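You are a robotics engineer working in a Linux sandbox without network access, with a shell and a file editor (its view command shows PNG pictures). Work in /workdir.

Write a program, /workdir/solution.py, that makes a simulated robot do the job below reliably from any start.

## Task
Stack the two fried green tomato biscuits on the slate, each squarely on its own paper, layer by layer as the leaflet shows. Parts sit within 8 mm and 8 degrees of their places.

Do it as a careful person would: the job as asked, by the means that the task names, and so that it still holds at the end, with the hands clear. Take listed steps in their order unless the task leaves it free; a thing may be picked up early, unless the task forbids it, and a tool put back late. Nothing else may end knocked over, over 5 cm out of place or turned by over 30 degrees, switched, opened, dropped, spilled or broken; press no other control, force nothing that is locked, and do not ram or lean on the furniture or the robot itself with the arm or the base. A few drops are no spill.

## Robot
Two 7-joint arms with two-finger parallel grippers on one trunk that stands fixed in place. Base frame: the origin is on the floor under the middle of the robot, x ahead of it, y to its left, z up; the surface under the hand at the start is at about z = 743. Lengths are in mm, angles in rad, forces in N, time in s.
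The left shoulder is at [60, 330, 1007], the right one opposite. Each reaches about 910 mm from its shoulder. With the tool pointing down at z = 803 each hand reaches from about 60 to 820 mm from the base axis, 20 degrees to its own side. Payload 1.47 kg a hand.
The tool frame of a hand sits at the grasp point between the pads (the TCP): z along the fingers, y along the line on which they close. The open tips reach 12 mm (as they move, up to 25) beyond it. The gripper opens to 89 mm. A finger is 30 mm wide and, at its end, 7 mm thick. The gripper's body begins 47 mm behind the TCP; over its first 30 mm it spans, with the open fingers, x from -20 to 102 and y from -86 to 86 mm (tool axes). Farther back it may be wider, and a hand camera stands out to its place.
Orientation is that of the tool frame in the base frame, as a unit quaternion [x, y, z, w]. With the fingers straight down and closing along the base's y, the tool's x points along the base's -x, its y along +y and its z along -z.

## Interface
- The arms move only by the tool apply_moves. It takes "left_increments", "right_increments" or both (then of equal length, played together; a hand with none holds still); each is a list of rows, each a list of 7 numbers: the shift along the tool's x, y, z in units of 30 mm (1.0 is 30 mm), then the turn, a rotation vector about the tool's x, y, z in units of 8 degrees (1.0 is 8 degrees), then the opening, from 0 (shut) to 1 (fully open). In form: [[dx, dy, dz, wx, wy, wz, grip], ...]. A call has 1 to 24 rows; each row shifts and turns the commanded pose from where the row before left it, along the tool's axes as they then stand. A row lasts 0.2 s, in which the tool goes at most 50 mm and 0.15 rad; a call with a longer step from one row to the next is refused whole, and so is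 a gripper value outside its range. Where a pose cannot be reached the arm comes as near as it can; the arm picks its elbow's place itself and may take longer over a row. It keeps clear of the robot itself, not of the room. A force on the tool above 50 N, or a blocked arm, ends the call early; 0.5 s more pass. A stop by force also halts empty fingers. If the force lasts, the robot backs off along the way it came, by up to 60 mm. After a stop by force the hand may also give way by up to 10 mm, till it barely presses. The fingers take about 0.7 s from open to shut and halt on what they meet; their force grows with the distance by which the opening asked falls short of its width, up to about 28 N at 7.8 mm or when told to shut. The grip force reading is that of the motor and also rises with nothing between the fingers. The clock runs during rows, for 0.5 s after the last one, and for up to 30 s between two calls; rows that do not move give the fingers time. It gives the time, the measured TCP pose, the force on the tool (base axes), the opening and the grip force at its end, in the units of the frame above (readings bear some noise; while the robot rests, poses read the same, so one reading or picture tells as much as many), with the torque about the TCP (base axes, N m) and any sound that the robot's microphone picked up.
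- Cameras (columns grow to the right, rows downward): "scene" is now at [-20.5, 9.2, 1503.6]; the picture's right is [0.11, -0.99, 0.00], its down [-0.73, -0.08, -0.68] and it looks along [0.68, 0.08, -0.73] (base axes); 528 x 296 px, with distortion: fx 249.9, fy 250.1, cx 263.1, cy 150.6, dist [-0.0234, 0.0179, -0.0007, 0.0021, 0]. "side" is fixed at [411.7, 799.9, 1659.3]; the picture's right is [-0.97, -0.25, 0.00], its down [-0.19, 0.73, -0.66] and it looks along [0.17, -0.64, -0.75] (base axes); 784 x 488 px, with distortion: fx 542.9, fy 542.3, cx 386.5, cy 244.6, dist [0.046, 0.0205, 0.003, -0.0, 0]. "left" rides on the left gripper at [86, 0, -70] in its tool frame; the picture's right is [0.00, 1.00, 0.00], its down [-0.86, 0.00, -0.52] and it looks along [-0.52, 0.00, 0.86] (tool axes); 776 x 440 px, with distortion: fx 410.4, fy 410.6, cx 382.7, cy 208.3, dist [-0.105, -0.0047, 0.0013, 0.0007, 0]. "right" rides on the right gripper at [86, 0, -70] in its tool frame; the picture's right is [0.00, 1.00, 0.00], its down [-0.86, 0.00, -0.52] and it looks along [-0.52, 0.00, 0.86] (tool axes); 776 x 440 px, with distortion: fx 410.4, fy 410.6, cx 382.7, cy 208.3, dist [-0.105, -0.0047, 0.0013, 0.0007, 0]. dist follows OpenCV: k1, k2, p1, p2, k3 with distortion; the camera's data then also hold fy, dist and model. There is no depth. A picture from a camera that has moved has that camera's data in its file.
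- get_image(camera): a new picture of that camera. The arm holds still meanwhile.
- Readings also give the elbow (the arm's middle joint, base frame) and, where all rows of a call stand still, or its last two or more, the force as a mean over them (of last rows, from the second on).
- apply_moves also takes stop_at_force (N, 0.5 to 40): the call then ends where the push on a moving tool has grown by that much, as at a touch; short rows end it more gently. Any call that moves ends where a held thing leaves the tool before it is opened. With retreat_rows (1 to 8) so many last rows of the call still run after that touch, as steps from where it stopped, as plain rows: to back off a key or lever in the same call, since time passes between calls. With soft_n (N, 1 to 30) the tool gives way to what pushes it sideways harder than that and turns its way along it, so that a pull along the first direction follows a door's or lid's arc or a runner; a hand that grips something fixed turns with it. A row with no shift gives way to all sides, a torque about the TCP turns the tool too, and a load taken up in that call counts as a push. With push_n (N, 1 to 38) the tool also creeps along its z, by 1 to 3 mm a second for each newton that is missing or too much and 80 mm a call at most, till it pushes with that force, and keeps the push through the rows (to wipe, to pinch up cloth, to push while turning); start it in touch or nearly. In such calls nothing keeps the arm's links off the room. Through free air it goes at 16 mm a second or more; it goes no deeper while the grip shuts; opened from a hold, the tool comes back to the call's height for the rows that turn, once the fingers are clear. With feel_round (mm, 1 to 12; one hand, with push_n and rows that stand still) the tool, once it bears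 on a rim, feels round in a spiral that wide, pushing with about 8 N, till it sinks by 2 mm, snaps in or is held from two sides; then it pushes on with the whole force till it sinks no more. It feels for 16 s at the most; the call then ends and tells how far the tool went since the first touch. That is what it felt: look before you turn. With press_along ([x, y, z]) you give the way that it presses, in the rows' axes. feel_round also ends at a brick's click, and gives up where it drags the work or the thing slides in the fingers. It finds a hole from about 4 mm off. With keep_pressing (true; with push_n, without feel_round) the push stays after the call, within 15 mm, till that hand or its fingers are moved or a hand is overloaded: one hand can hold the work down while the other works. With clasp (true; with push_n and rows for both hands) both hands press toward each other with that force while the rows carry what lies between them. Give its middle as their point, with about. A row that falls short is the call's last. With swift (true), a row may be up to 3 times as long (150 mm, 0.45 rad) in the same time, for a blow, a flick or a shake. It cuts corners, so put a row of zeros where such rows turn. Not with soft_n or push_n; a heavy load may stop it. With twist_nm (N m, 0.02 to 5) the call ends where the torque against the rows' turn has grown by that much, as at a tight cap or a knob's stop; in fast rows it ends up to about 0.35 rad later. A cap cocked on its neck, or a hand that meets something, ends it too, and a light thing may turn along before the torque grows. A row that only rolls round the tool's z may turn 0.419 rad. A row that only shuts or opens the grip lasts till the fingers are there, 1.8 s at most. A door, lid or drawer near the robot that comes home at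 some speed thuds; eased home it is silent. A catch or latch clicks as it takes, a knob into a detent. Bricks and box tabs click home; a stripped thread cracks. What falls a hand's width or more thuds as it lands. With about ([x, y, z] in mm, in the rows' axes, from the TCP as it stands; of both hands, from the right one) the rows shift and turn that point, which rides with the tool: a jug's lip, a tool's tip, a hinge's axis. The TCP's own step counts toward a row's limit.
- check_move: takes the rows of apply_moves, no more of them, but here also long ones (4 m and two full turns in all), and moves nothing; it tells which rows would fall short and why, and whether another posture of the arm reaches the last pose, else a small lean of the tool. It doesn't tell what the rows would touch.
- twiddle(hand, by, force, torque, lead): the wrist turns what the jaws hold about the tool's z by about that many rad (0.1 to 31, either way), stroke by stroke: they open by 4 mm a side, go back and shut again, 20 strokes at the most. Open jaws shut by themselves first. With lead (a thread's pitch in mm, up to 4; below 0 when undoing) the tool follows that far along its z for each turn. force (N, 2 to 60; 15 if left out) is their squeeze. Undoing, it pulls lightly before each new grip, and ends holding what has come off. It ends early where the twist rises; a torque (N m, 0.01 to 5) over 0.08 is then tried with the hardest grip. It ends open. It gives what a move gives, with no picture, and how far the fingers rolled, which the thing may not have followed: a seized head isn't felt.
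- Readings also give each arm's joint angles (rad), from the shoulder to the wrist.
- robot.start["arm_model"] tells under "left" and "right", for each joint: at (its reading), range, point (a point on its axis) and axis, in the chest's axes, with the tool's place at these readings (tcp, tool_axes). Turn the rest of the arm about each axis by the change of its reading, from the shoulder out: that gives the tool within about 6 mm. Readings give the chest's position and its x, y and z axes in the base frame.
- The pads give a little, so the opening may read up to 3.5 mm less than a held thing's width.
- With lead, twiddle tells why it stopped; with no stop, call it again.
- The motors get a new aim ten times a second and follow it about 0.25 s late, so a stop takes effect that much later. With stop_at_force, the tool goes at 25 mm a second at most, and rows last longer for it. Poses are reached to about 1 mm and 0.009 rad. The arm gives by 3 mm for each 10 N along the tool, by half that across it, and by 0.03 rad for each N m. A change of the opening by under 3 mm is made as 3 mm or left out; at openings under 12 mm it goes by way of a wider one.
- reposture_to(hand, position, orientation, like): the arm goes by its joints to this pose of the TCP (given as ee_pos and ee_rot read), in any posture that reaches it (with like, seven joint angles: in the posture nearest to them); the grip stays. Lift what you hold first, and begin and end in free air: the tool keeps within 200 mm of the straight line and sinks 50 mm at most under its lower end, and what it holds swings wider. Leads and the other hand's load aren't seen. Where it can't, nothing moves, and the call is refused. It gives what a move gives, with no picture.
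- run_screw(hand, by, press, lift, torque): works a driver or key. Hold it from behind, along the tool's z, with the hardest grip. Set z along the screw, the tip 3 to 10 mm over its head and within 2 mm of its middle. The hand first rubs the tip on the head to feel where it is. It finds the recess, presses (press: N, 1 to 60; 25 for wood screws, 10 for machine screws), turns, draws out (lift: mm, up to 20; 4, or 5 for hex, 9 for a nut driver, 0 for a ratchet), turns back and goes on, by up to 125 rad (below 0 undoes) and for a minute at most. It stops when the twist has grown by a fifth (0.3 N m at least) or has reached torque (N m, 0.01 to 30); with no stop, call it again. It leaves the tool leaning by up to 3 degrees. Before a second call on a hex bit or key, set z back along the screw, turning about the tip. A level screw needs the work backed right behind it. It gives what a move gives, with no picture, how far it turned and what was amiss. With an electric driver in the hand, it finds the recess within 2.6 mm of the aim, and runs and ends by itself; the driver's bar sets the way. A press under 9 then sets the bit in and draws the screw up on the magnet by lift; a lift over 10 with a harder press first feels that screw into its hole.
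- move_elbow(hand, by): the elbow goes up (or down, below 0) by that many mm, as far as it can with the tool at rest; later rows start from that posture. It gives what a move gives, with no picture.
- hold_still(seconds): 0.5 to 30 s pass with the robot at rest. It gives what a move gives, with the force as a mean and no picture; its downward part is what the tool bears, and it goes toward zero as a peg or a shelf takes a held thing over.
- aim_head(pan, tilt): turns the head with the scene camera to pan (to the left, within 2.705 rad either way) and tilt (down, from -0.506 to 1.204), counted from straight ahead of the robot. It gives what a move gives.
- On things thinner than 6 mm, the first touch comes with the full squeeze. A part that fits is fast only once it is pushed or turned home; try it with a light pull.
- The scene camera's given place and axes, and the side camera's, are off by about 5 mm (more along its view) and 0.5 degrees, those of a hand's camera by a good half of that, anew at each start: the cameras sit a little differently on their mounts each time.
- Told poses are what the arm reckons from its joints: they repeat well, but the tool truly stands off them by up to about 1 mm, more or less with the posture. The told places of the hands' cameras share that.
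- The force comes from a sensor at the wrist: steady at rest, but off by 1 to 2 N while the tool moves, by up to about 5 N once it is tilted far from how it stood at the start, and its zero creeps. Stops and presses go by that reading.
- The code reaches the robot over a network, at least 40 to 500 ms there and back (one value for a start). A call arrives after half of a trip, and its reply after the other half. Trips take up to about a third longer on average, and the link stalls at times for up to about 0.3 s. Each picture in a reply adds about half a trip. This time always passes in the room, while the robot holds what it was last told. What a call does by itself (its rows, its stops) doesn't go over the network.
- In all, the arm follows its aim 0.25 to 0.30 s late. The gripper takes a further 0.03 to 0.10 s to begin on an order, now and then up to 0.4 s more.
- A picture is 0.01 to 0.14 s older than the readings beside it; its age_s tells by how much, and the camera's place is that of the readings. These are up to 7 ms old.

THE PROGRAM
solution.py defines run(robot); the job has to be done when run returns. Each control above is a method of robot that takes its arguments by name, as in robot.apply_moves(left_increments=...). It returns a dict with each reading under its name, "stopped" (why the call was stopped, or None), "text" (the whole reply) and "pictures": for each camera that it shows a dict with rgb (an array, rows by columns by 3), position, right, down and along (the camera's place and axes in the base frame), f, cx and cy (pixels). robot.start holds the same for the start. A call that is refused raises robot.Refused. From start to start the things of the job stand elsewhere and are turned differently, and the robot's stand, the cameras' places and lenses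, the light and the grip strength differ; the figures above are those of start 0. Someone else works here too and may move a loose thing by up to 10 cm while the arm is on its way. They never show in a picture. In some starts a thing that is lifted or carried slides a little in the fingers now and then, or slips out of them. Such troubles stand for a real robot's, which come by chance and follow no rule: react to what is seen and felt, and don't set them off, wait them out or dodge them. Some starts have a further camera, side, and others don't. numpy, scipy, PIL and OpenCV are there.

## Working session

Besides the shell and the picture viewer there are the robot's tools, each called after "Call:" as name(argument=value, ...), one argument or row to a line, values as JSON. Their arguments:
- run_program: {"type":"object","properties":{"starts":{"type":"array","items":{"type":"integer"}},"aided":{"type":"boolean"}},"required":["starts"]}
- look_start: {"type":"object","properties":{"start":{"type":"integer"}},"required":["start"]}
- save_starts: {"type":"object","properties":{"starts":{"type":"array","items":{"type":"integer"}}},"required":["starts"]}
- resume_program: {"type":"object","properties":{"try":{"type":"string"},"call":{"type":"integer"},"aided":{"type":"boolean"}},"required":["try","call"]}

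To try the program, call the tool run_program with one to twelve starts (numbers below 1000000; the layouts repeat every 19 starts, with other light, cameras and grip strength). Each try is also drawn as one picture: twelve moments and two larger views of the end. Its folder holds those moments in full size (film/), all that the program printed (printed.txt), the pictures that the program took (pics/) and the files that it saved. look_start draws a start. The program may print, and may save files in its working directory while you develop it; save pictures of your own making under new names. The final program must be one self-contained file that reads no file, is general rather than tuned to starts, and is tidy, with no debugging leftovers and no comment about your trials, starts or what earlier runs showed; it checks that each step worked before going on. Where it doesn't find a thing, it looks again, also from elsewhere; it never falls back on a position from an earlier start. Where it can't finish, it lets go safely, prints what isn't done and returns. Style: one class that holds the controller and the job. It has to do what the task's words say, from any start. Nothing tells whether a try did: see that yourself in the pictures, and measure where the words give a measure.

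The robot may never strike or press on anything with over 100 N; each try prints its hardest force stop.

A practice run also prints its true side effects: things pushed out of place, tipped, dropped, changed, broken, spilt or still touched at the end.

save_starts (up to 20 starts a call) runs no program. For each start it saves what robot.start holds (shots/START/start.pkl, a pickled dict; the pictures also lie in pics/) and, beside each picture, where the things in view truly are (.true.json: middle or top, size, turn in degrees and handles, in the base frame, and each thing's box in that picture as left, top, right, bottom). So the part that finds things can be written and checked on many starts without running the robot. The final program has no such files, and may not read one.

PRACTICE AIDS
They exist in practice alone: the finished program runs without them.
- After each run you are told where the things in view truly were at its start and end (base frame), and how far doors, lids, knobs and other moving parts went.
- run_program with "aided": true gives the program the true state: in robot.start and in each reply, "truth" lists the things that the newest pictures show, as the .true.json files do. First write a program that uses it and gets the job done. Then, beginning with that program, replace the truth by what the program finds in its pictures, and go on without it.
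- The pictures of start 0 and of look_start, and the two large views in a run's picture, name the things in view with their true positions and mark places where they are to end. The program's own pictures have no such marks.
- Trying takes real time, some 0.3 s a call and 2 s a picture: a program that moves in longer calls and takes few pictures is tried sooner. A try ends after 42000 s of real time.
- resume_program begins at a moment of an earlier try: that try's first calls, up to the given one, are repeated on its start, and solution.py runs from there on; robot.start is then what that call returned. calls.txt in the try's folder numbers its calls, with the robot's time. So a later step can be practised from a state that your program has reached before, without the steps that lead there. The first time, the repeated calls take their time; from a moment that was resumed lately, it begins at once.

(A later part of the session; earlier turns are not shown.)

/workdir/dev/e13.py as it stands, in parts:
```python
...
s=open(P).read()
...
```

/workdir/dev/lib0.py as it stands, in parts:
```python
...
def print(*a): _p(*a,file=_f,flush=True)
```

Call:
run_program(
  starts=[1007,2015,3023,4031,5039,6047,7055,8063,9071,10079],
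)

```text
start 1007: the program ran to its end; ended at 546 s after 414 calls; force stops 0; side effects: none; picture: runs/027_start1007/film.png
truly, at the start (base frame, mm): serving slate middle [683.0, 39.0, 751.0], turned 134.0 degrees; biscuit bottom middle [638.0, 435.0, 752.0], turned 146.0 degrees; sausage patty middle [592.0, -243.0, 756.0], turned -100.0 degrees; fried green tomato middle [606.0, -158.0, 756.0], turned -100.0 degrees; pimento cheese round middle [764.0, -185.0, 755.0], turned -100.0 degrees; biscuit top middle [834.0, 311.0, 759.0], turned -95.0 degrees; biscuit bottom middle [666.0, 241.0, 756.0], turned -95.0 degrees; fried green tomato middle [750.0, -270.0, 756.0], turned -100.0 degrees; ripe tomato round middle [678.0, -214.0, 755.0], turned -100.0 degrees; egg round middle [750.0, 276.0, 755.0], turned -95.0 degrees; biscuit top middle [825.0, 226.0, 759.0], turned -95.0 degrees; fillings pan middle [678.0, -214.0, 752.0], turned -100.0 degrees
truly, at the end (base frame, mm): serving slate middle [683.0, 39.0, 751.0], turned 134.0 degrees; biscuit bottom middle [645.0, 80.0, 763.0], turned 111.0 degrees; sausage patty middle [723.0, -2.0, 776.0], turned -83.0 degrees; fried green tomato middle [642.0, 82.0, 777.0], turned -82.0 degrees; pimento cheese round middle [722.0, -2.0, 802.0], turned -85.0 degrees; biscuit top middle [644.0, 81.0, 817.0], turned -117.0 degrees; biscuit bottom middle [724.0, -3.0, 763.0], turned -114.0 degrees; fried green tomato middle [723.0, -2.0, 790.0], turned -78.0 degrees; ripe tomato round middle [644.0, 81.0, 789.0], turned -75.0 degrees; egg round middle [644.0, 80.0, 801.0], turned -114.0 degrees; biscuit top middle [724.0, -4.0, 818.0], turned -114.0 degrees; checked towel middle [631.0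, -576.0, 767.0], its own corners [[604.0, -565.0, 746.0], [730.0, -529.0, 746.0], [732.0, -619.0, 746.0], [480.0, -662.0, 746.0]], 23% lying open; fillings pan middle [678.0, -214.0, 752.0], turned -100.0 degrees; bread pan middle [750.0, 276.0, 752.0], turned -95.0 degrees
Both biscuits are stacked.

start 2015: the program ran to its end; ended at 510 s after 412 calls; force stops 0; side effects: none; picture: runs/027_start2015/film.png
truly, at the start (base frame, mm): serving slate middle [634.0, -96.0, 740.0], turned -106.0 degrees; biscuit bottom middle [534.0, 220.0, 745.0], turned -104.0 degrees; sausage patty middle [515.0, -399.0, 745.0], turned -91.0 degrees; fried green tomato middle [517.0, -313.0, 745.0], turned -91.0 degrees; pimento cheese round middle [677.0, -316.0, 744.0], turned -91.0 degrees; biscuit top middle [718.0, 193.0, 748.0], turned -92.0 degrees; biscuit bottom middle [556.0, 112.0, 745.0], turned -92.0 degrees; fried green tomato middle [675.0, -402.0, 745.0], turned -91.0 degrees; ripe tomato round middle [596.0, -357.0, 744.0], turned -91.0 degrees; egg round middle [637.0, 153.0, 744.0], turned -92.0 degrees; biscuit top middle [715.0, 107.0, 748.0], turned -92.0 degrees; fillings pan middle [596.0, -357.0, 741.0], turned -91.0 degrees; checked towel middle [573.0, -705.0, 756.0], its own corners [[545.0, -696.0, 735.0], [669.0, -652.0, 735.0], [676.0, -742.0, 735.0], [427.0, -801.0, 735.0]], 23% lying open; bread pan middle [637.0, 153.0, 741.0], turned -92.0 degrees
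truly, at the end (base frame, mm): serving slate middle [634.0, -96.0, 740.0], turned -106.0 degrees; biscuit bottom middle [651.0, -40.0, 752.0], turned -178.0 degrees; sausage patty middle [651.0, -40.0, 766.0], turned -55.0 degrees; fried green tomato middle [619.0, -152.0, 766.0], turned -75.0 degrees; pimento cheese round middle [650.0, -41.0, 792.0], turned -65.0 degrees; biscuit top middle [618.0, -152.0, 806.0], turned -120.0 degrees; biscuit bottom middle [619.0, -152.0, 752.0], turned -109.0 degrees; fried green tomato middle [650.0, -40.0, 779.0], turned -58.0 degrees; ripe tomato round middle [620.0, -152.0, 779.0], turned -70.0 degrees; egg round middle [618.0, -152.0, 790.0], turned -116.0 degrees; biscuit top middle [651.0, -40.0, 807.0], turned -105.0 degrees; fillings pan middle [596.0, -357.0, 741.0], turned -91.0 degrees; bread pan middle [637.0, 153.0, 741.0], turned -92.0 degrees; checked towel middle [573.0, -705.0, 756.0], its own corners [[545.0, -696.0, 735.0], [669.0, -652.0, 735.0], [676.0, -742.0, 735.0], [427.0, -801.0, 735.0]], 23% lying open
Both biscuits are stacked.

start 3023: the program ran to its end; ended at 610 s after 426 calls; force stops 0; side effects: none; picture: runs/027_start3023/film.png
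truly, at the start (base frame, mm): serving slate middle [627.0, 54.0, 737.0], turned -3.0 degrees; biscuit bottom middle [591.0, 379.0, 742.0], turned 179.0 degrees; sausage patty middle [566.0, -196.0, 742.0], turned -93.0 degrees; fried green tomato middle [571.0, -110.0, 742.0], turned -93.0 degrees; pimento cheese round middle [731.0, -119.0, 741.0], turned -93.0 degrees; biscuit top middle [739.0, 392.0, 745.0], turned -89.0 degrees; biscuit bottom middle [581.0, 303.0, 742.0], turned -89.0 degrees; fried green tomato middle [726.0, -204.0, 742.0], turned -93.0 degrees; ripe tomato round middle [649.0, -157.0, 741.0], turned -93.0 degrees; egg round middle [660.0, 348.0, 741.0], turned -89.0 degrees; biscuit top middle [741.0, 306.0, 745.0], turned -89.0 degrees; fillings pan middle [649.0, -157.0, 738.0], turned -93.0 degrees
truly, at the end (base frame, mm): serving slate middle [627.0, 54.0, 737.0], turned -3.0 degrees; biscuit bottom middle [685.0, 51.0, 749.0], turned 150.0 degrees; sausage patty middle [569.0, 56.0, 762.0], turned -71.0 degrees; fried green tomato middle [684.0, 50.0, 763.0], turned -85.0 degrees; pimento cheese round middle [569.0, 56.0, 788.0], turned -74.0 degrees; biscuit top middle [684.0, 51.0, 803.0], turned -118.0 degrees; biscuit bottom middle [570.0, 56.0, 749.0], turned -84.0 degrees; fried green tomato middle [569.0, 56.0, 776.0], turned -66.0 degrees; ripe tomato round middle [685.0, 51.0, 775.0], turned -78.0 degrees; egg round middle [684.0, 52.0, 787.0], turned -115.0 degrees; biscuit top middle [569.0, 57.0, 804.0], turned -115.0 degrees; checked towel middle [641.0, -512.0, 753.0], its own corners [[613.0, -505.0, 732.0], [734.0, -454.0, 732.0], [746.0, -544.0, 732.0], [501.0, -616.0, 732.0]], 23% lying open; bread pan middle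 [660.0, 348.0, 738.0], turned -89.0 degrees; fillings pan middle [649.0, -157.0, 738.0], turned -93.0 degrees
Both biscuits are stacked.

start 4031: the program ran to its end; ended at 649 s after 414 calls; force stops 0; side effects: none; picture: runs/027_start4031/film.png
truly, at the start (base frame, mm): serving slate middle [665.0, 97.0, 749.0], turned -84.0 degrees; biscuit bottom middle [574.0, 406.0, 754.0], turned 1.0 degrees; sausage patty middle [609.0, -194.0, 754.0], turned -88.0 degrees; fried green tomato middle [606.0, -108.0, 754.0], turned -88.0 degrees; pimento cheese round middle [766.0, -102.0, 753.0], turned -88.0 degrees; biscuit top middle [729.0, 396.0, 757.0], turned -85.0 degrees; biscuit bottom middle [578.0, 296.0, 754.0], turned -85.0 degrees; fried green tomato middle [769.0, -188.0, 754.0], turned -88.0 degrees; ripe tomato round middle [688.0, -148.0, 753.0], turned -88.0 degrees; egg round middle [654.0, 346.0, 753.0], turned -85.0 degrees; biscuit top middle [737.0, 311.0, 757.0], turned -85.0 degrees; fillings pan middle [688.0, -148.0, 750.0], turned -88.0 degrees
truly, at the end (base frame, mm): serving slate middle [665.0, 97.0, 749.0], turned -84.0 degrees; biscuit bottom middle [671.0, 39.0, 761.0], turned -99.0 degrees; sausage patty middle [659.0, 155.0, 775.0], turned -63.0 degrees; fried green tomato middle [670.0, 40.0, 775.0], turned -78.0 degrees; pimento cheese round middle [658.0, 156.0, 801.0], turned -67.0 degrees; biscuit top middle [670.0, 40.0, 815.0], turned -116.0 degrees; biscuit bottom middle [659.0, 154.0, 761.0], turned -97.0 degrees; fried green tomato middle [658.0, 155.0, 788.0], turned -60.0 degrees; ripe tomato round middle [671.0, 41.0, 788.0], turned -73.0 degrees; egg round middle [670.0,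 40.0, 799.0], turned -111.0 degrees; biscuit top middle [659.0, 155.0, 816.0], turned -99.0 degrees; bread pan middle [654.0, 346.0, 750.0], turned -85.0 degrees; checked towel middle [698.0, -513.0, 766.0], its own corners [[669.0, -508.0, 744.0], [786.0, -448.0, 744.0], [805.0, -537.0, 744.0], [565.0, -627.0, 745.0]], 23% lying open; fillings pan middle [688.0, -148.0, 750.0], turned -88.0 degrees
Both biscuits are stacked.

start 5039: the program ran to its end; ended at 526 s after 427 calls; force stops 0; side effects: none; picture: runs/027_start5039/film.png
truly, at the start (base frame, mm): serving slate middle [670.0, 60.0, 751.0], turned 171.0 degrees; biscuit bottom middle [666.0, 382.0, 756.0], turned -96.0 degrees; sausage patty middle [562.0, -187.0, 756.0], turned -97.0 degrees; fried green tomato middle [573.0, -102.0, 756.0], turned -97.0 degrees; pimento cheese round middle [732.0, -122.0, 755.0], turned -97.0 degrees; biscuit top middle [825.0, 364.0, 759.0], turned -96.0 degrees; biscuit bottom middle [657.0, 297.0, 756.0], turned -96.0 degrees; fried green tomato middle [721.0, -208.0, 756.0], turned -97.0 degrees; ripe tomato round middle [647.0, -155.0, 755.0], turned -97.0 degrees; egg round middle [741.0, 331.0, 755.0], turned -96.0 degrees; biscuit top middle [816.0, 279.0, 759.0], turned -96.0 degrees; fillings pan middle [647.0, -155.0, 752.0], turned -97.0 degrees; bread pan middle [741.0, 331.0, 752.0], turned -96.0 degrees
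truly, at the end (base frame, mm): serving slate middle [670.0, 60.0, 751.0], turned 171.0 degrees; biscuit bottom middle [613.0, 68.0, 763.0], turned -127.0 degrees; sausage patty middle [728.0, 50.0, 777.0], turned -84.0 degrees; fried green tomato middle [614.0, 69.0, 777.0], turned -86.0 degrees; pimento cheese round middle [728.0, 51.0, 803.0], turned -85.0 degrees; biscuit top middle [613.0, 68.0, 817.0], turned -125.0 degrees; biscuit bottom middle [728.0, 51.0, 763.0], turned -116.0 degrees; fried green tomato middle [728.0, 50.0, 790.0], turned -78.0 degrees; ripe tomato round middle [614.0, 69.0, 790.0], turned -78.0 degrees; egg round middle [613.0, 69.0, 801.0], turned -122.0 degrees; biscuit top middle [727.0, 50.0, 818.0], turned -115.0 degrees; checked towel middle [609.0, -519.0, 768.0], its own corners [[582.0, -508.0, 746.0], [709.0, -474.0, 746.0], [709.0, -564.0, 746.0], [456.0, -604.0, 747.0]], 23% lying open; bread pan middle [741.0, 331.0, 752.0], turned -96.0 degrees; fillings pan middle [647.0, -155.0, 752.0], turned -97.0 degrees
Both biscuits are stacked.

start 6047: the program ran to its end; ended at 520 s after 420 calls; force stops 0; side effects: none; picture: runs/027_start6047/film.png
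truly, at the start (base frame, mm): serving slate middle [678.0, 22.0, 739.0], turned 104.0 degrees; biscuit bottom middle [577.0, 321.0, 745.0], turned -91.0 degrees; sausage patty middle [568.0, -275.0, 744.0], turned -91.0 degrees; fried green tomato middle [569.0, -189.0, 745.0], turned -91.0 degrees; pimento cheese round middle [729.0, -191.0, 743.0], turned -91.0 degrees; biscuit top middle [737.0, 319.0, 748.0], turned -91.0 degrees; biscuit bottom middle [576.0, 235.0, 745.0], turned -91.0 degrees; fried green tomato middle [728.0, -277.0, 745.0], turned -91.0 degrees; ripe tomato round middle [649.0, -233.0, 743.0], turned -91.0 degrees; egg round middle [656.0, 277.0, 744.0], turned -91.0 degrees; biscuit top middle [736.0, 233.0, 748.0], turned -91.0 degrees; bread pan middle [656.0, 277.0, 740.0], turned -91.0 degrees; fillings pan middle [649.0, -233.0, 740.0], turned -91.0 degrees
truly, at the end (base frame, mm): serving slate middle [678.0, 22.0, 739.0], turned 104.0 degrees; biscuit bottom middle [664.0, 78.0, 752.0], turned -113.0 degrees; sausage patty middle [692.0, -35.0, 765.0], turned -73.0 degrees; fried green tomato middle [664.0, 78.0, 766.0], turned -72.0 degrees; pimento cheese round middle [692.0, -35.0, 791.0], turned -77.0 degrees; biscuit top middle [664.0, 77.0, 806.0], turned -113.0 degrees; biscuit bottom middle [692.0, -36.0, 752.0], turned -111.0 degrees; fried green tomato middle [693.0, -34.0, 779.0], turned -71.0 degrees; ripe tomato round middle [664.0, 79.0, 778.0], turned -66.0 degrees; egg round middle [664.0, 78.0, 790.0], turned -109.0 degrees; biscuit top middle [692.0, -36.0, 807.0], turned -112.0 degrees; checked towel middle [606.0, -582.0, 756.0], its own corners [[578.0, -574.0, 735.0], [701.0, -527.0, 735.0], [710.0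, -617.0, 735.0], [462.0, -680.0, 735.0]], 23% lying open; bread pan middle [656.0, 277.0, 740.0], turned -91.0 degrees; fillings pan middle [649.0, -233.0, 740.0], turned -91.0 degrees
Both biscuits are stacked.

start 7055: the program ran to its end; ended at 565 s after 431 calls; force stops 0; side effects: none; picture: runs/027_start7055/film.png
truly, at the start (base frame, mm): serving slate middle [694.0, 39.0, 740.0], turned 112.0 degrees; biscuit bottom middle [653.0, 343.0, 745.0], turned -39.0 degrees; sausage patty middle [593.0, -249.0, 745.0], turned -96.0 degrees; fried green tomato middle [603.0, -164.0, 745.0], turned -96.0 degrees; pimento cheese round middle [762.0, -181.0, 744.0], turned -96.0 degrees; biscuit top middle [841.0, 320.0, 748.0], turned -95.0 degrees; biscuit bottom middle [674.0, 248.0, 745.0], turned -95.0 degrees; fried green tomato middle [752.0, -267.0, 745.0], turned -96.0 degrees; ripe tomato round middle [678.0, -215.0, 744.0], turned -96.0 degrees; egg round middle [757.0, 284.0, 744.0], turned -95.0 degrees; biscuit top middle [833.0, 234.0, 748.0], turned -95.0 degrees; fillings pan middle [678.0, -215.0, 741.0], turned -96.0 degrees
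truly, at the end (base frame, mm): serving slate middle [694.0, 39.0, 740.0], turned 112.0 degrees; biscuit bottom middle [673.0, 93.0, 752.0], turned -61.0 degrees; sausage patty middle [716.0, -14.0, 766.0], turned -79.0 degrees; fried green tomato middle [672.0, 92.0, 766.0], turned -78.0 degrees; pimento cheese round middle [716.0, -14.0, 792.0], turned -76.0 degrees; biscuit top middle [673.0, 94.0, 806.0], turned -116.0 degrees; biscuit bottom middle [716.0, -15.0, 752.0], turned -115.0 degrees; fried green tomato middle [715.0, -15.0, 779.0], turned -76.0 degrees; ripe tomato round middle [675.0, 93.0, 779.0], turned -72.0 degrees; egg round middle [673.0, 94.0, 790.0], turned -113.0 degrees; biscuit top middle [717.0, -14.0, 807.0], turned -116.0 degrees; checked towel middle [644.0, -569.0, 757.0], its own corners [[617.0, -559.0, 735.0], [743.0, -521.0, 735.0], [745.0, -612.0, 735.0], [493.0, -657.0, 736.0]], 23% lying open; fillings pan middle [678.0, -215.0, 741.0], turned -96.0 degrees; bread pan middle [757.0, 284.0, 741.0], turned -95.0 degrees
Both biscuits are stacked.

start 8063: the program ran to its end; ended at 616 s after 409 calls; force stops 0; side effects: none; picture: runs/027_start8063/film.png
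truly, at the start (base frame, mm): serving slate middle [594.0, 95.0, 738.0], turned 160.0 degrees; biscuit bottom middle [570.0, 405.0, 744.0], turned -90.0 degrees; sausage patty middle [550.0, -187.0, 743.0], turned -86.0 degrees; fried green tomato middle [544.0, -102.0, 744.0], turned -86.0 degrees; pimento cheese round middle [703.0, -90.0, 742.0], turned -86.0 degrees; biscuit top middle [730.0, 404.0, 747.0], turned -90.0 degrees; biscuit bottom middle [569.0, 319.0, 744.0], turned -90.0 degrees; fried green tomato middle [709.0, -176.0, 744.0], turned -86.0 degrees; ripe tomato round middle [626.0, -139.0, 742.0], turned -86.0 degrees; egg round middle [649.0, 362.0, 743.0], turned -90.0 degrees; biscuit top middle [729.0, 318.0, 747.0], turned -90.0 degrees; fillings pan middle [626.0, -139.0, 739.0], turned -86.0 degrees; checked towel middle [606.0, -497.0, 755.0], its own corners [[578.0, -489.0, 734.0], [700.0, -442.0, 734.0], [710.0, -532.0, 734.0], [463.0, -597.0, 734.0]], 23% lying open; bread pan middle [649.0, 362.0, 739.0], turned -90.0 degrees
truly, at the end (base frame, mm): serving slate middle [594.0, 95.0, 738.0], turned 160.0 degrees; biscuit bottom middle [540.0, 115.0, 751.0], turned -123.0 degrees; sausage patty middle [648.0, 76.0, 764.0], turned -68.0 degrees; fried green tomato middle [540.0, 115.0, 765.0], turned -69.0 degrees; pimento cheese round middle [649.0, 75.0, 790.0], turned -72.0 degrees; biscuit top middle [540.0, 115.0, 805.0], turned -122.0 degrees; biscuit bottom middle [648.0, 75.0, 751.0], turned -113.0 degrees; fried green tomato middle [648.0, 75.0, 778.0], turned -65.0 degrees; ripe tomato round middle [539.0, 115.0, 777.0], turned -62.0 degrees; egg round middle [540.0, 115.0, 789.0], turned -118.0 degrees; biscuit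 top middle [648.0, 76.0, 806.0], turned -113.0 degrees; checked towel middle [606.0, -497.0, 755.0], its own corners [[578.0, -489.0, 734.0], [700.0, -442.0, 734.0], [710.0, -532.0, 734.0], [463.0, -597.0, 734.0]], 23% lying open; bread pan middle [649.0, 362.0, 739.0], turned -90.0 degrees; fillings pan middle [626.0, -139.0, 739.0], turned -86.0 degrees
Both biscuits are stacked.

start 9071: the program ran to its end; ended at 525 s after 429 calls; force stops 0; side effects: none; picture: runs/027_start9071/film.png
truly, at the start (base frame, mm): serving slate middle [669.0, -1.0, 740.0], turned 13.0 degrees; biscuit bottom middle [606.0, 256.0, 746.0], turned -91.0 degrees; sausage patty middle [553.0, -324.0, 745.0], turned -91.0 degrees; fried green tomato middle [555.0, -238.0, 746.0], turned -91.0 degrees; pimento cheese round middle [715.0, -242.0, 744.0], turned -91.0 degrees; biscuit top middle [766.0, 254.0, 749.0], turned -91.0 degrees; biscuit bottom middle [605.0, 170.0, 746.0], turned -91.0 degrees; fried green tomato middle [713.0, -328.0, 746.0], turned -91.0 degrees; ripe tomato round middle [634.0, -283.0, 744.0], turned -91.0 degrees; egg round middle [686.0, 212.0, 745.0], turned -91.0 degrees; biscuit top middle [765.0, 168.0, 749.0], turned -91.0 degrees; fillings pan middle [634.0, -283.0, 741.0], turned -91.0 degrees
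truly, at the end (base frame, mm): serving slate middle [669.0, -1.0, 740.0], turned 13.0 degrees; biscuit bottom middle [726.0, 11.0, 753.0], turned -108.0 degrees; sausage patty middle [611.0, -14.0, 766.0], turned -62.0 degrees; fried green tomato middle [612.0, -14.0, 780.0], turned -72.0 degrees; pimento cheese round middle [612.0, -13.0, 792.0], turned -70.0 degrees; biscuit top middle [725.0, 11.0, 807.0], turned -110.0 degrees; biscuit bottom middle [613.0, -13.0, 753.0], turned -106.0 degrees; fried green tomato middle [725.0, 12.0, 767.0], turned -65.0 degrees; ripe tomato round middle [726.0, 12.0, 779.0], turned -69.0 degrees; egg round middle [725.0, 12.0, 791.0], turned -106.0 degrees; biscuit top middle [613.0, -13.0, 808.0], turned -109.0 degrees; fillings pan middle [634.0, -283.0, 741.0], turned -91.0 degrees; checked towel middle [639.0, -647.0, 757.0], its own corners [[611.0, -639.0, 736.0], [733.0, -592.0, 736.0], [743.0, -682.0, 736.0], [495.0, -746.0, 736.0]], 23% lying open; bread pan middle [686.0, 212.0, 741.0], turned -91.0 degrees
Both biscuits are stacked.

start 10079: the program ran to its end; ended at 563 s after 395 calls; force stops 0; side effects: none; picture: runs/027_start10079/film.png
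truly, at the start (base frame, mm): serving slate middle [600.0, 39.0, 737.0], turned 52.0 degrees; biscuit bottom middle [563.0, 457.0, 738.0], turned 56.0 degrees; sausage patty middle [523.0, -260.0, 742.0], turned -91.0 degrees; fried green tomato middle [525.0, -174.0, 742.0], turned -91.0 degrees; pimento cheese round middle [685.0, -178.0, 741.0], turned -91.0 degrees; biscuit top middle [728.0, 334.0, 745.0], turned -91.0 degrees; biscuit bottom middle [567.0, 252.0, 742.0], turned -91.0 degrees; fried green tomato middle [683.0, -264.0, 742.0], turned -91.0 degrees; ripe tomato round middle [604.0, -219.0, 741.0], turned -91.0 degrees; egg round middle [647.0, 293.0, 741.0], turned -91.0 degrees; biscuit top middle [726.0, 248.0, 745.0], turned -91.0 degrees; fillings pan middle [604.0, -219.0, 738.0], turned -91.0 degrees; checked towel middle [593.0, -565.0, 753.0], its own corners [[565.0, -557.0, 732.0], [688.0, -511.0, 732.0], [696.0, -601.0, 732.0], [448.0, -663.0, 732.0]], 23% lying open; bread pan middle [647.0, 293.0, 738.0], turned -91.0 degrees
truly, at the end (base frame, mm): serving slate middle [600.0, 39.0, 737.0], turned 52.0 degrees; biscuit bottom middle [636.0, 85.0, 749.0], turned 19.0 degrees; sausage patty middle [564.0, -6.0, 762.0], turned -67.0 degrees; fried green tomato middle [635.0, 85.0, 763.0], turned -74.0 degrees; pimento cheese round middle [565.0, -6.0, 788.0], turned -72.0 degrees; biscuit top middle [636.0, 85.0, 803.0], turned -114.0 degrees; biscuit bottom middle [565.0, -8.0, 749.0], turned -116.0 degrees; fried green tomato middle [564.0, -7.0, 776.0], turned -65.0 degrees; ripe tomato round middle [636.0, 86.0, 775.0], turned -67.0 degrees; egg round middle [636.0, 85.0, 787.0], turned -111.0 degrees; biscuit top middle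 [565.0, -6.0, 804.0], turned -118.0 degrees; checked towel middle [593.0, -565.0, 753.0], its own corners [[565.0, -557.0, 732.0], [688.0, -511.0, 732.0], [696.0, -601.0, 732.0], [448.0, -663.0, 732.0]], 23% lying open; bread pan middle [647.0, 293.0, 738.0], turned -91.0 degrees; fillings pan middle [604.0, -219.0, 738.0], turned -91.0 degrees
Both biscuits are stacked.
```

```bash
cd /workdir && cat > dev/ver.py <<'EOF'
import numpy as np,sys
K='bottom sausage green cheese top bottom green ripe egg top'.split()
W={-58:(['bottom','sausage','green','cheese','top'],[12.5,26,39.5,52,67.5]),58:(['bottom','green','ripe','egg','top'],[12.5,26.5,39,50.5,66.5])}
for l in sys.stdin:
    v=list(map(float,l.replace(';',' ').split())); s=np.array(v[1:4]); a=np.radians(v[4]); P=np.array(v[5:]).reshape(10,3); ok=True; e=[]; z=[]
    for d,(ks,hs) in W.items():
        c=s[:2]+d*np.array([np.cos(a),np.sin(a)]); i=[k for k in np.argsort(P[:,2]) if np.hypot(*(P[k,:2]-c))<30]
        ok&=[K[k] for k in i]==ks; e+=[np.hypot(*(P[k,:2]-c)) for k in i]; z+=list(abs(P[i,2]-s[2]-hs))
    print(int(v[0]),'order ok',ok,'max off %.1f mm, height %.1f mm'%(max(e),max(z)))
EOF
python dev/ver.py <<'EOF'
1007 683 39 751 134; 645 80 763; 723 -2 776; 642 82 777; 722 -2 802; 644 81 817; 724 -3 763; 723 -2 790; 644 81 789; 644 80 801; 724 -4 818
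2015 634 -96 740 -106; 651 -40 752; 651 -40 766; 619 -152 766; 650 -41 792; 618 -152 806; 619 -152 752; 650 -40 779; 620 -152 779; 618 -152 790; 651 -40 807
3023 627 54 737 -3; 685 51 749; 569 56 762; 684 50 763; 569 56 788; 684 51 803; 570 56 749; 569 56 776; 685 51 775; 684 52 787; 569 57 804
4031 665 97 749 -84; 671 39 761; 659 155 775; 670 40 775; 658 156 801; 670 40 815; 659 154 761; 658 155 788; 671 41 788; 670 40 799; 659 155 816
5039 670 60 751 171; 613 68 763; 728 50 777; 614 69 777; 728 51 803; 613 68 817; 728 51 763; 728 50 790; 614 69 790; 613 69 801; 727 50 818
6047 678 22 739 104; 664 78 752; 692 -35 765; 664 78 766; 692 -35 791; 664 77 806; 692 -36 752; 693 -34 779; 664 79 778; 664 78 790; 692 -36 807
7055 694 39 740 112; 673 93 752; 716 -14 766; 672 92 766; 716 -14 792; 673 94 806; 716 -15 752; 715 -15 779; 675 93 779; 673 94 790; 717 -14 807
8063 594 95 738 160; 540 115 751; 648 76 764; 540 115 765; 649 75 790; 540 115 805; 648 75 751; 648 75 778; 539 115 777; 540 115 789; 648 76 806
9071 669 -1 740 13; 726 11 753; 611 -14 766; 612 -14 780; 612 -13 792; 725 11 807; 613 -13 753; 725 12 767; 726 12 779; 725 12 791; 613 -13 808
10079 600 39 737 52; 636 85 749; 564 -6 762; 635 85 763; 565 -6 788; 636 85 803; 565 -8 749; 564 -7 776; 636 86 775; 636 85 787; 565 -6 804
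EOF
ls runs/027_start1007/film; for d in runs/027_*; do echo $d $(grep -c get_image $d/calls.txt) $(awk '{print $4}' $d/calls.txt | uniq | grep -c check_move); done
```

```text
1007 order ok True max off 2.4 mm, height 1.0 mm
2015 order ok True max off 2.0 mm, height 0.5 mm
3023 order ok True max off 1.4 mm, height 1.0 mm
4031 order ok True max off 1.7 mm, height 0.5 mm
5039 order ok True max off 1.3 mm, height 0.5 mm
6047 order ok True max off 1.7 mm, height 0.5 mm
7055 order ok True max off 2.7 mm, height 0.5 mm
8063 order ok True max off 1.0 mm, height 0.5 mm
9071 order ok True max off 1.5 mm, height 0.5 mm
10079 order ok True max off 1.5 mm, height 1.0 mm
00_0s.png
01_25s.png
02_56s.png
03_82s.png
04_104s.png
05_135s.png
06_179s.png
07_224s.png
08_277s.png
09_347s.png
10_453s.png
11_546s.png
runs/027_start1007 84 11
runs/027_start10079 82 10
runs/027_start2015 81 10
runs/027_start3023 87 10
runs/027_start4031 86 10
runs/027_start5039 86 10
runs/027_start6047 82 10
runs/027_start7055 89 11
runs/027_start8063 86 10
runs/027_start9071 82 10
```

Call:
run_program(
  starts=[11087,12095,13103,14111,15119,16127,17135,18143,19151,700003],
)

```text
start 11087: the program ran to its end; ended at 518 s after 431 calls; force stops 0; side effects: none; picture: runs/028_start11087/film.png
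truly, at the start (base frame, mm): serving slate middle [598.0, -31.0, 737.0], turned 30.0 degrees; biscuit bottom middle [549.0, 375.0, 739.0], turned 120.0 degrees; sausage patty middle [549.0, -314.0, 742.0], turned -91.0 degrees; fried green tomato middle [551.0, -228.0, 743.0], turned -91.0 degrees; pimento cheese round middle [711.0, -231.0, 741.0], turned -91.0 degrees; biscuit top middle [720.0, 279.0, 746.0], turned -91.0 degrees; biscuit bottom middle [559.0, 196.0, 743.0], turned -91.0 degrees; fried green tomato middle [709.0, -317.0, 743.0], turned -91.0 degrees; ripe tomato round middle [630.0, -273.0, 741.0], turned -91.0 degrees; egg round middle [639.0, 237.0, 742.0], turned -91.0 degrees; biscuit top middle [719.0, 193.0, 746.0], turned -91.0 degrees; fillings pan middle [630.0, -273.0, 738.0], turned -91.0 degrees
truly, at the end (base frame, mm): serving slate middle [598.0, -31.0, 737.0], turned 30.0 degrees; biscuit bottom middle [647.0, -1.0, 750.0], turned 31.0 degrees; sausage patty middle [548.0, -59.0, 763.0], turned -64.0 degrees; fried green tomato middle [647.0, -1.0, 764.0], turned -74.0 degrees; pimento cheese round middle [548.0, -60.0, 789.0], turned -71.0 degrees; biscuit top middle [548.0, -60.0, 805.0], turned -125.0 degrees; biscuit bottom middle [549.0, -60.0, 750.0], turned -115.0 degrees; fried green tomato middle [548.0, -59.0, 777.0], turned -63.0 degrees; ripe tomato round middle [648.0, -1.0, 776.0], turned -68.0 degrees; egg round middle [647.0, -1.0, 788.0], turned -111.0 degrees; biscuit top middle [647.0, 0.0, 804.0], turned -110.0 degrees; fillings pan middle [630.0, -273.0, 738.0], turned -91.0 degrees; checked towel middle [587.0, -621.0, 754.0], its own corners [[559.0, -613.0, 733.0], [681.0, -567.0, 733.0], [690.0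, -657.0, 733.0], [442.0, -719.0, 733.0]], 23% lying open; bread pan middle [639.0, 237.0, 738.0], turned -91.0 degrees
Both biscuits are stacked.

start 12095: the program ran to its end; ended at 507 s after 423 calls; force stops 0; side effects: none; picture: runs/028_start12095/film.png
truly, at the start (base frame, mm): serving slate middle [608.0, -44.0, 750.0], turned -11.0 degrees; biscuit bottom middle [564.0, 329.0, 752.0], turned -165.0 degrees; sausage patty middle [584.0, -354.0, 755.0], turned -89.0 degrees; fried green tomato middle [583.0, -268.0, 756.0], turned -89.0 degrees; pimento cheese round middle [743.0, -266.0, 754.0], turned -89.0 degrees; biscuit top middle [733.0, 247.0, 759.0], turned -88.0 degrees; biscuit bottom middle [576.0, 157.0, 756.0], turned -88.0 degrees; fried green tomato middle [744.0, -352.0, 756.0], turned -89.0 degrees; ripe tomato round middle [664.0, -310.0, 754.0], turned -89.0 degrees; egg round middle [655.0, 202.0, 755.0], turned -88.0 degrees; biscuit top middle [736.0, 161.0, 759.0], turned -88.0 degrees; fillings pan middle [664.0, -310.0, 751.0], turned -89.0 degrees; checked towel middle [643.0, -658.0, 767.0], its own corners [[615.0, -651.0, 746.0], [735.0, -599.0, 746.0], [748.0, -689.0, 746.0], [504.0, -763.0, 746.0]], 23% lying open
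truly, at the end (base frame, mm): serving slate middle [608.0, -44.0, 750.0], turned -11.0 degrees; biscuit bottom middle [551.0, -33.0, 763.0], turned 86.0 degrees; sausage patty middle [551.0, -32.0, 776.0], turned -56.0 degrees; fried green tomato middle [664.0, -55.0, 777.0], turned -72.0 degrees; pimento cheese round middle [550.0, -32.0, 802.0], turned -64.0 degrees; biscuit top middle [665.0, -55.0, 817.0], turned -113.0 degrees; biscuit bottom middle [665.0, -56.0, 763.0], turned -107.0 degrees; fried green tomato middle [550.0, -31.0, 790.0], turned -56.0 degrees; ripe tomato round middle [665.0, -54.0, 789.0], turned -67.0 degrees; egg round middle [665.0, -55.0, 801.0], turned -109.0 degrees; biscuit top middle [552.0, -32.0, 818.0], turned -111.0 degrees; fillings pan middle [664.0, -310.0, 751.0], turned -89.0 degrees; bread pan middle [655.0, 202.0, 751.0], turned -88.0 degrees; checked towel middle [643.0, -658.0, 767.0], its own corners [[615.0, -651.0, 746.0], [735.0, -599.0, 746.0], [748.0, -689.0, 746.0], [504.0, -763.0, 746.0]], 23% lying open
Both biscuits are stacked.

start 13103: the program ran to its end; ended at 485 s after 405 calls; force stops 0; side effects: none; picture: runs/028_start13103/film.png
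truly, at the start (base frame, mm): serving slate middle [637.0, 78.0, 743.0], turned -154.0 degrees; biscuit bottom middle [549.0, 372.0, 748.0], turned 104.0 degrees; sausage patty middle [568.0, -232.0, 748.0], turned -80.0 degrees; fried green tomato middle [553.0, -147.0, 748.0], turned -80.0 degrees; pimento cheese round middle [710.0, -119.0, 747.0], turned -80.0 degrees; biscuit top middle [736.0, 361.0, 751.0], turned -89.0 degrees; biscuit bottom middle [578.0, 271.0, 748.0], turned -89.0 degrees; fried green tomato middle [726.0, -203.0, 748.0], turned -80.0 degrees; ripe tomato round middle [639.0, -175.0, 747.0], turned -80.0 degrees; egg round middle [657.0, 316.0, 747.0], turned -89.0 degrees; biscuit top middle [738.0, 275.0, 751.0], turned -89.0 degrees; fillings pan middle [639.0, -175.0, 744.0], turned -80.0 degrees; bread pan middle [657.0, 316.0, 744.0], turned -89.0 degrees
truly, at the end (base frame, mm): serving slate middle [637.0, 78.0, 743.0], turned -154.0 degrees; biscuit bottom middle [585.0, 51.0, 755.0], turned 42.0 degrees; sausage patty middle [688.0, 104.0, 768.0], turned -56.0 degrees; fried green tomato middle [585.0, 52.0, 769.0], turned -64.0 degrees; pimento cheese round middle [689.0, 104.0, 794.0], turned -64.0 degrees; biscuit top middle [585.0, 52.0, 809.0], turned -119.0 degrees; biscuit bottom middle [689.0, 104.0, 755.0], turned -101.0 degrees; fried green tomato middle [689.0, 104.0, 782.0], turned -56.0 degrees; ripe tomato round middle [584.0, 53.0, 781.0], turned -59.0 degrees; egg round middle [585.0, 52.0, 793.0], turned -115.0 degrees; biscuit top middle [688.0, 103.0, 810.0], turned -104.0 degrees; checked towel middle [642.0, -544.0, 759.0], its own corners [[614.0, -537.0, 738.0], [734.0, -486.0, 738.0], [747.0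, -575.0, 738.0], [502.0, -649.0, 738.0]], 23% lying open; bread pan middle [657.0, 316.0, 744.0], turned -89.0 degrees; fillings pan middle [639.0, -175.0, 744.0], turned -80.0 degrees
Both biscuits are stacked.

start 14111: the program ran to its end; ended at 553 s after 411 calls; force stops 0; side effects: none; picture: runs/028_start14111/film.png
truly, at the start (base frame, mm): serving slate middle [657.0, 55.0, 753.0], turned -169.0 degrees; biscuit bottom middle [552.0, 339.0, 759.0], turned -59.0 degrees; sausage patty middle [576.0, -242.0, 758.0], turned -89.0 degrees; fried green tomato middle [574.0, -156.0, 759.0], turned -89.0 degrees; pimento cheese round middle [734.0, -153.0, 757.0], turned -89.0 degrees; biscuit top middle [740.0, 350.0, 762.0], turned -89.0 degrees; biscuit bottom middle [582.0, 261.0, 759.0], turned -89.0 degrees; fried green tomato middle [736.0, -239.0, 759.0], turned -89.0 degrees; ripe tomato round middle [655.0, -198.0, 757.0], turned -89.0 degrees; egg round middle [661.0, 305.0, 758.0], turned -89.0 degrees; biscuit top middle [742.0, 264.0, 762.0], turned -89.0 degrees; fillings pan middle [655.0, -198.0, 754.0], turned -89.0 degrees; bread pan middle [661.0, 305.0, 754.0], turned -89.0 degrees
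truly, at the end (base frame, mm): serving slate middle [657.0, 55.0, 753.0], turned -169.0 degrees; biscuit bottom middle [600.0, 45.0, 766.0], turned -88.0 degrees; sausage patty middle [713.0, 66.0, 779.0], turned -68.0 degrees; fried green tomato middle [600.0, 44.0, 780.0], turned -73.0 degrees; pimento cheese round middle [714.0, 66.0, 805.0], turned -72.0 degrees; biscuit top middle [600.0, 45.0, 820.0], turned -118.0 degrees; biscuit bottom middle [714.0, 66.0, 766.0], turned -103.0 degrees; fried green tomato middle [713.0, 67.0, 793.0], turned -66.0 degrees; ripe tomato round middle [601.0, 46.0, 792.0], turned -66.0 degrees; egg round middle [599.0, 45.0, 804.0], turned -115.0 degrees; biscuit top middle [713.0, 66.0, 821.0], turned -105.0 degrees; checked towel middle [643.0, -555.0, 770.0], its own corners [[614.0, -547.0, 749.0], [735.0, -497.0, 749.0], [747.0, -586.0, 749.0], [502.0, -658.0, 749.0]], 23% lying open; bread pan middle [661.0, 305.0, 754.0], turned -89.0 degrees; fillings pan middle [655.0, -198.0, 754.0], turned -89.0 degrees
Both biscuits are stacked.

start 15119: the program ran to its end; ended at 488 s after 395 calls; force stops 0; side effects: none; picture: runs/028_start15119/film.png
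truly, at the start (base frame, mm): serving slate middle [671.0, -25.0, 742.0], turned -9.0 degrees; biscuit bottom middle [599.0, 332.0, 748.0], turned -76.0 degrees; sausage patty middle [571.0, -274.0, 747.0], turned -97.0 degrees; fried green tomato middle [581.0, -189.0, 748.0], turned -97.0 degrees; pimento cheese round middle [740.0, -209.0, 746.0], turned -97.0 degrees; biscuit top middle [773.0, 300.0, 751.0], turned -93.0 degrees; biscuit bottom middle [609.0, 222.0, 748.0], turned -93.0 degrees; fried green tomato middle [729.0, -294.0, 748.0], turned -97.0 degrees; ripe tomato round middle [655.0, -242.0, 746.0], turned -97.0 degrees; egg round middle [691.0, 261.0, 747.0], turned -93.0 degrees; biscuit top middle [769.0, 214.0, 751.0], turned -93.0 degrees; fillings pan middle [655.0, -242.0, 743.0], turned -97.0 degrees; checked towel middle [609.0, -595.0, 759.0], its own corners [[582.0, -586.0, 738.0], [706.0, -544.0, 738.0], [712.0, -635.0, 738.0], [462.0, -689.0, 738.0]], 23% lying open
truly, at the end (base frame, mm): serving slate middle [671.0, -25.0, 742.0], turned -9.0 degrees; biscuit bottom middle [729.0, -34.0, 755.0], turned -45.0 degrees; sausage patty middle [614.0, -16.0, 768.0], turned -73.0 degrees; fried green tomato middle [728.0, -34.0, 768.0], turned -88.0 degrees; pimento cheese round middle [613.0, -16.0, 794.0], turned -78.0 degrees; biscuit top middle [728.0, -34.0, 808.0], turned -119.0 degrees; biscuit bottom middle [613.0, -16.0, 755.0], turned -113.0 degrees; fried green tomato middle [614.0, -17.0, 781.0], turned -71.0 degrees; ripe tomato round middle [728.0, -34.0, 781.0], turned -81.0 degrees; egg round middle [728.0, -34.0, 792.0], turned -118.0 degrees; biscuit top middle [614.0, -16.0, 809.0], turned -115.0 degrees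; checked towel middle [609.0, -595.0, 759.0], its own corners [[582.0, -586.0, 738.0], [706.0, -544.0, 738.0], [712.0, -635.0, 738.0], [462.0, -689.0, 738.0]], 23% lying open; fillings pan middle [655.0, -242.0, 743.0], turned -97.0 degrees; bread pan middle [691.0, 261.0, 743.0], turned -93.0 degrees
Both biscuits are stacked.

start 16127: the program ran to its end; ended at 519 s after 406 calls; force stops 0; side effects: none; picture: runs/028_start16127/film.png
truly, at the start (base frame, mm): serving slate middle [636.0, -16.0, 742.0], turned 12.0 degrees; biscuit bottom middle [514.0, 259.0, 743.0], turned -43.0 degrees; sausage patty middle [621.0, -351.0, 747.0], turned -87.0 degrees; fried green tomato middle [616.0, -266.0, 747.0], turned -87.0 degrees; pimento cheese round middle [776.0, -256.0, 746.0], turned -87.0 degrees; biscuit top middle [764.0, 248.0, 750.0], turned -87.0 degrees; biscuit bottom middle [608.0, 153.0, 747.0], turned -87.0 degrees; fried green tomato middle [781.0, -342.0, 747.0], turned -87.0 degrees; ripe tomato round middle [698.0, -304.0, 746.0], turned -87.0 degrees; egg round middle [686.0, 201.0, 746.0], turned -87.0 degrees; biscuit top middle [768.0, 162.0, 750.0], turned -87.0 degrees
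truly, at the end (base frame, mm): serving slate middle [636.0, -16.0, 742.0], turned 12.0 degrees; biscuit bottom middle [693.0, -4.0, 754.0], turned -68.0 degrees; sausage patty middle [581.0, -28.0, 767.0], turned -54.0 degrees; fried green tomato middle [693.0, -4.0, 768.0], turned -66.0 degrees; pimento cheese round middle [580.0, -28.0, 793.0], turned -63.0 degrees; biscuit top middle [693.0, -4.0, 808.0], turned -108.0 degrees; biscuit bottom middle [580.0, -28.0, 754.0], turned -104.0 degrees; fried green tomato middle [580.0, -28.0, 781.0], turned -55.0 degrees; ripe tomato round middle [695.0, -2.0, 780.0], turned -62.0 degrees; egg round middle [694.0, -5.0, 792.0], turned -103.0 degrees; biscuit top middle [580.0, -27.0, 809.0], turned -108.0 degrees; fillings pan middle [698.0, -304.0, 743.0], turned -87.0 degrees; bread pan middle [686.0, 201.0, 743.0], turned -87.0 degrees; checked towel middle [694.0, -659.0, 758.0], its own corners [[666.0, -653.0, 737.0], [785.0, -599.0, 737.0], [800.0, -688.0, 737.0], [557.0, -768.0, 737.0]], 23% lying open
Both biscuits are stacked.

start 17135: the program ran to its end; ended at 544 s after 415 calls; force stops 0; side effects: none; picture: runs/028_start17135/film.png
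truly, at the start (base frame, mm): serving slate middle [590.0, 17.0, 751.0], turned 141.0 degrees; biscuit bottom middle [524.0, 319.0, 757.0], turned -88.0 degrees; sausage patty middle [564.0, -287.0, 756.0], turned -88.0 degrees; fried green tomato middle [561.0, -201.0, 757.0], turned -88.0 degrees; pimento cheese round middle [721.0, -196.0, 755.0], turned -88.0 degrees; biscuit top middle [707.0, 314.0, 760.0], turned -88.0 degrees; biscuit bottom middle [549.0, 223.0, 757.0], turned -88.0 degrees; fried green tomato middle [724.0, -282.0, 757.0], turned -88.0 degrees; ripe tomato round middle [643.0, -241.0, 755.0], turned -88.0 degrees; egg round middle [628.0, 269.0, 756.0], turned -88.0 degrees; biscuit top middle [709.0, 228.0, 760.0], turned -88.0 degrees; fillings pan middle [643.0, -241.0, 752.0], turned -88.0 degrees; bread pan middle [628.0, 269.0, 752.0], turned -88.0 degrees
truly, at the end (base frame, mm): serving slate middle [590.0, 17.0, 751.0], turned 141.0 degrees; biscuit bottom middle [546.0, 54.0, 764.0], turned -146.0 degrees; sausage patty middle [636.0, -19.0, 777.0], turned -65.0 degrees; fried green tomato middle [544.0, 54.0, 777.0], turned -64.0 degrees; pimento cheese round middle [636.0, -19.0, 803.0], turned -72.0 degrees; biscuit top middle [546.0, 54.0, 817.0], turned -116.0 degrees; biscuit bottom middle [636.0, -19.0, 764.0], turned -107.0 degrees; fried green tomato middle [635.0, -20.0, 790.0], turned -64.0 degrees; ripe tomato round middle [547.0, 54.0, 790.0], turned -59.0 degrees; egg round middle [546.0, 54.0, 801.0], turned -112.0 degrees; biscuit top middle [636.0, -20.0, 818.0], turned -111.0 degrees; bread pan middle [628.0, 269.0, 752.0], turned -88.0 degrees; checked towel middle [616.0, -591.0, 768.0], its own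 corners [[587.0, -584.0, 747.0], [708.0, -533.0, 747.0], [721.0, -622.0, 747.0], [476.0, -696.0, 747.0]], 23% lying open; fillings pan middle [643.0, -241.0, 752.0], turned -88.0 degrees
Both biscuits are stacked.

start 18143: the program ran to its end; ended at 530 s after 402 calls; force stops 0; side effects: none; picture: runs/028_start18143/film.png
truly, at the start (base frame, mm): serving slate middle [639.0, -59.0, 751.0], turned 170.0 degrees; biscuit bottom middle [599.0, 298.0, 757.0], turned -94.0 degrees; sausage patty middle [557.0, -296.0, 756.0], turned -94.0 degrees; fried green tomato middle [563.0, -210.0, 757.0], turned -94.0 degrees; pimento cheese round middle [723.0, -222.0, 755.0], turned -94.0 degrees; biscuit top middle [758.0, 287.0, 760.0], turned -94.0 degrees; biscuit bottom middle [593.0, 213.0, 757.0], turned -94.0 degrees; fried green tomato middle [716.0, -307.0, 757.0], turned -94.0 degrees; ripe tomato round middle [640.0, -259.0, 755.0], turned -94.0 degrees; egg round middle [676.0, 250.0, 756.0], turned -94.0 degrees; biscuit top middle [752.0, 201.0, 760.0], turned -94.0 degrees; fillings pan middle [640.0, -259.0, 752.0], turned -94.0 degrees
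truly, at the end (base frame, mm): serving slate middle [639.0, -59.0, 751.0], turned 170.0 degrees; biscuit bottom middle [583.0, -50.0, 764.0], turned -127.0 degrees; sausage patty middle [696.0, -69.0, 777.0], turned -76.0 degrees; fried green tomato middle [583.0, -50.0, 778.0], turned -80.0 degrees; pimento cheese round middle [696.0, -68.0, 803.0], turned -80.0 degrees; biscuit top middle [582.0, -49.0, 818.0], turned -127.0 degrees; biscuit bottom middle [697.0, -70.0, 764.0], turned -114.0 degrees; fried green tomato middle [696.0, -69.0, 791.0], turned -74.0 degrees; ripe tomato round middle [583.0, -49.0, 790.0], turned -73.0 degrees; egg round middle [582.0, -50.0, 802.0], turned -123.0 degrees; biscuit top middle [698.0, -69.0, 819.0], turned -115.0 degrees; checked towel middle [578.0, -605.0, 768.0], its own corners [[551.0, -595.0, 747.0], [676.0, -555.0, 747.0], [680.0, -646.0, 747.0], [429.0, -695.0, 747.0]], 23% lying open; fillings pan middle [640.0, -259.0, 752.0], turned -94.0 degrees; bread pan middle [676.0, 250.0, 752.0], turned -94.0 degrees
Both biscuits are stacked.

start 19151: the program ran to its end; ended at 598 s after 404 calls; force stops 0; side effects: none; picture: runs/028_start19151/film.png
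truly, at the start (base frame, mm): serving slate middle [620.0, -27.0, 746.0], turned -9.0 degrees; biscuit bottom middle [559.0, 292.0, 752.0], turned -86.0 degrees; sausage patty middle [570.0, -301.0, 751.0], turned -83.0 degrees; fried green tomato middle [560.0, -216.0, 752.0], turned -83.0 degrees; pimento cheese round middle [719.0, -197.0, 750.0], turned -83.0 degrees; biscuit top middle [719.0, 303.0, 755.0], turned -86.0 degrees; biscuit bottom middle [566.0, 206.0, 752.0], turned -86.0 degrees; fried green tomato middle [729.0, -283.0, 752.0], turned -83.0 degrees; ripe tomato round middle [645.0, -249.0, 750.0], turned -83.0 degrees; egg round middle [642.0, 255.0, 751.0], turned -86.0 degrees; biscuit top middle [725.0, 218.0, 755.0], turned -86.0 degrees; fillings pan middle [645.0, -249.0, 747.0], turned -83.0 degrees; bread pan middle [642.0, 255.0, 747.0], turned -86.0 degrees
truly, at the end (base frame, mm): serving slate middle [620.0, -27.0, 746.0], turned -9.0 degrees; biscuit bottom middle [677.0, -37.0, 758.0], turned -112.0 degrees; sausage patty middle [563.0, -18.0, 772.0], turned -55.0 degrees; fried green tomato middle [678.0, -35.0, 772.0], turned -71.0 degrees; pimento cheese round middle [564.0, -19.0, 798.0], turned -63.0 degrees; biscuit top middle [677.0, -36.0, 812.0], turned -114.0 degrees; biscuit bottom middle [563.0, -18.0, 758.0], turned -107.0 degrees; fried green tomato middle [564.0, -18.0, 785.0], turned -56.0 degrees; ripe tomato round middle [680.0, -36.0, 785.0], turned -66.0 degrees; egg round middle [677.0, -36.0, 796.0], turned -109.0 degrees; biscuit top middle [563.0, -18.0, 813.0], turned -111.0 degrees; bread pan middle [642.0, 255.0, 747.0], turned -86.0 degrees; fillings pan middle [645.0, -249.0, 747.0], turned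 -83.0 degrees; checked towel middle [669.0, -605.0, 763.0], its own corners [[640.0, -599.0, 741.0], [758.0, -542.0, 741.0], [775.0, -631.0, 741.0], [534.0, -716.0, 742.0]], 23% lying open
Both biscuits are stacked.

start 700003: the program ran to its end; ended at 525 s after 428 calls; force stops 0; side effects: none; picture: runs/028_start700003/film.png
truly, at the start (base frame, mm): serving slate middle [678.0, 22.0, 753.0], turned 104.0 degrees; biscuit bottom middle [577.0, 321.0, 758.0], turned -91.0 degrees; sausage patty middle [568.0, -275.0, 758.0], turned -91.0 degrees; fried green tomato middle [569.0, -189.0, 758.0], turned -91.0 degrees; pimento cheese round middle [729.0, -191.0, 757.0], turned -91.0 degrees; biscuit top middle [737.0, 319.0, 761.0], turned -91.0 degrees; biscuit bottom middle [576.0, 235.0, 758.0], turned -91.0 degrees; fried green tomato middle [728.0, -277.0, 758.0], turned -91.0 degrees; ripe tomato round middle [649.0, -233.0, 757.0], turned -91.0 degrees; egg round middle [656.0, 277.0, 757.0], turned -91.0 degrees; biscuit top middle [736.0, 233.0, 761.0], turned -91.0 degrees; fillings pan middle [649.0, -233.0, 754.0], turned -91.0 degrees; bread pan middle [656.0, 277.0, 754.0], turned -91.0 degrees
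truly, at the end (base frame, mm): serving slate middle [678.0, 22.0, 753.0], turned 104.0 degrees; biscuit bottom middle [666.0, 78.0, 765.0], turned -113.0 degrees; sausage patty middle [692.0, -34.0, 779.0], turned -72.0 degrees; fried green tomato middle [664.0, 79.0, 779.0], turned -72.0 degrees; pimento cheese round middle [691.0, -33.0, 805.0], turned -77.0 degrees; biscuit top middle [664.0, 77.0, 819.0], turned -113.0 degrees; biscuit bottom middle [693.0, -36.0, 765.0], turned -110.0 degrees; fried green tomato middle [692.0, -34.0, 792.0], turned -70.0 degrees; ripe tomato round middle [666.0, 80.0, 792.0], turned -67.0 degrees; egg round middle [664.0, 77.0, 803.0], turned -108.0 degrees; biscuit top middle [693.0, -34.0, 820.0], turned -112.0 degrees; checked towel middle [606.0, -582.0, 770.0], its own corners [[578.0, -574.0, 748.0], [701.0, -527.0, 748.0], [710.0, -617.0, 748.0], [462.0, -680.0, 749.0]], 23% lying open; bread pan middle [656.0, 277.0, 754.0], turned -91.0 degrees; fillings pan middle [649.0, -233.0, 754.0], turned -91.0 degrees
Both biscuits are stacked.
```

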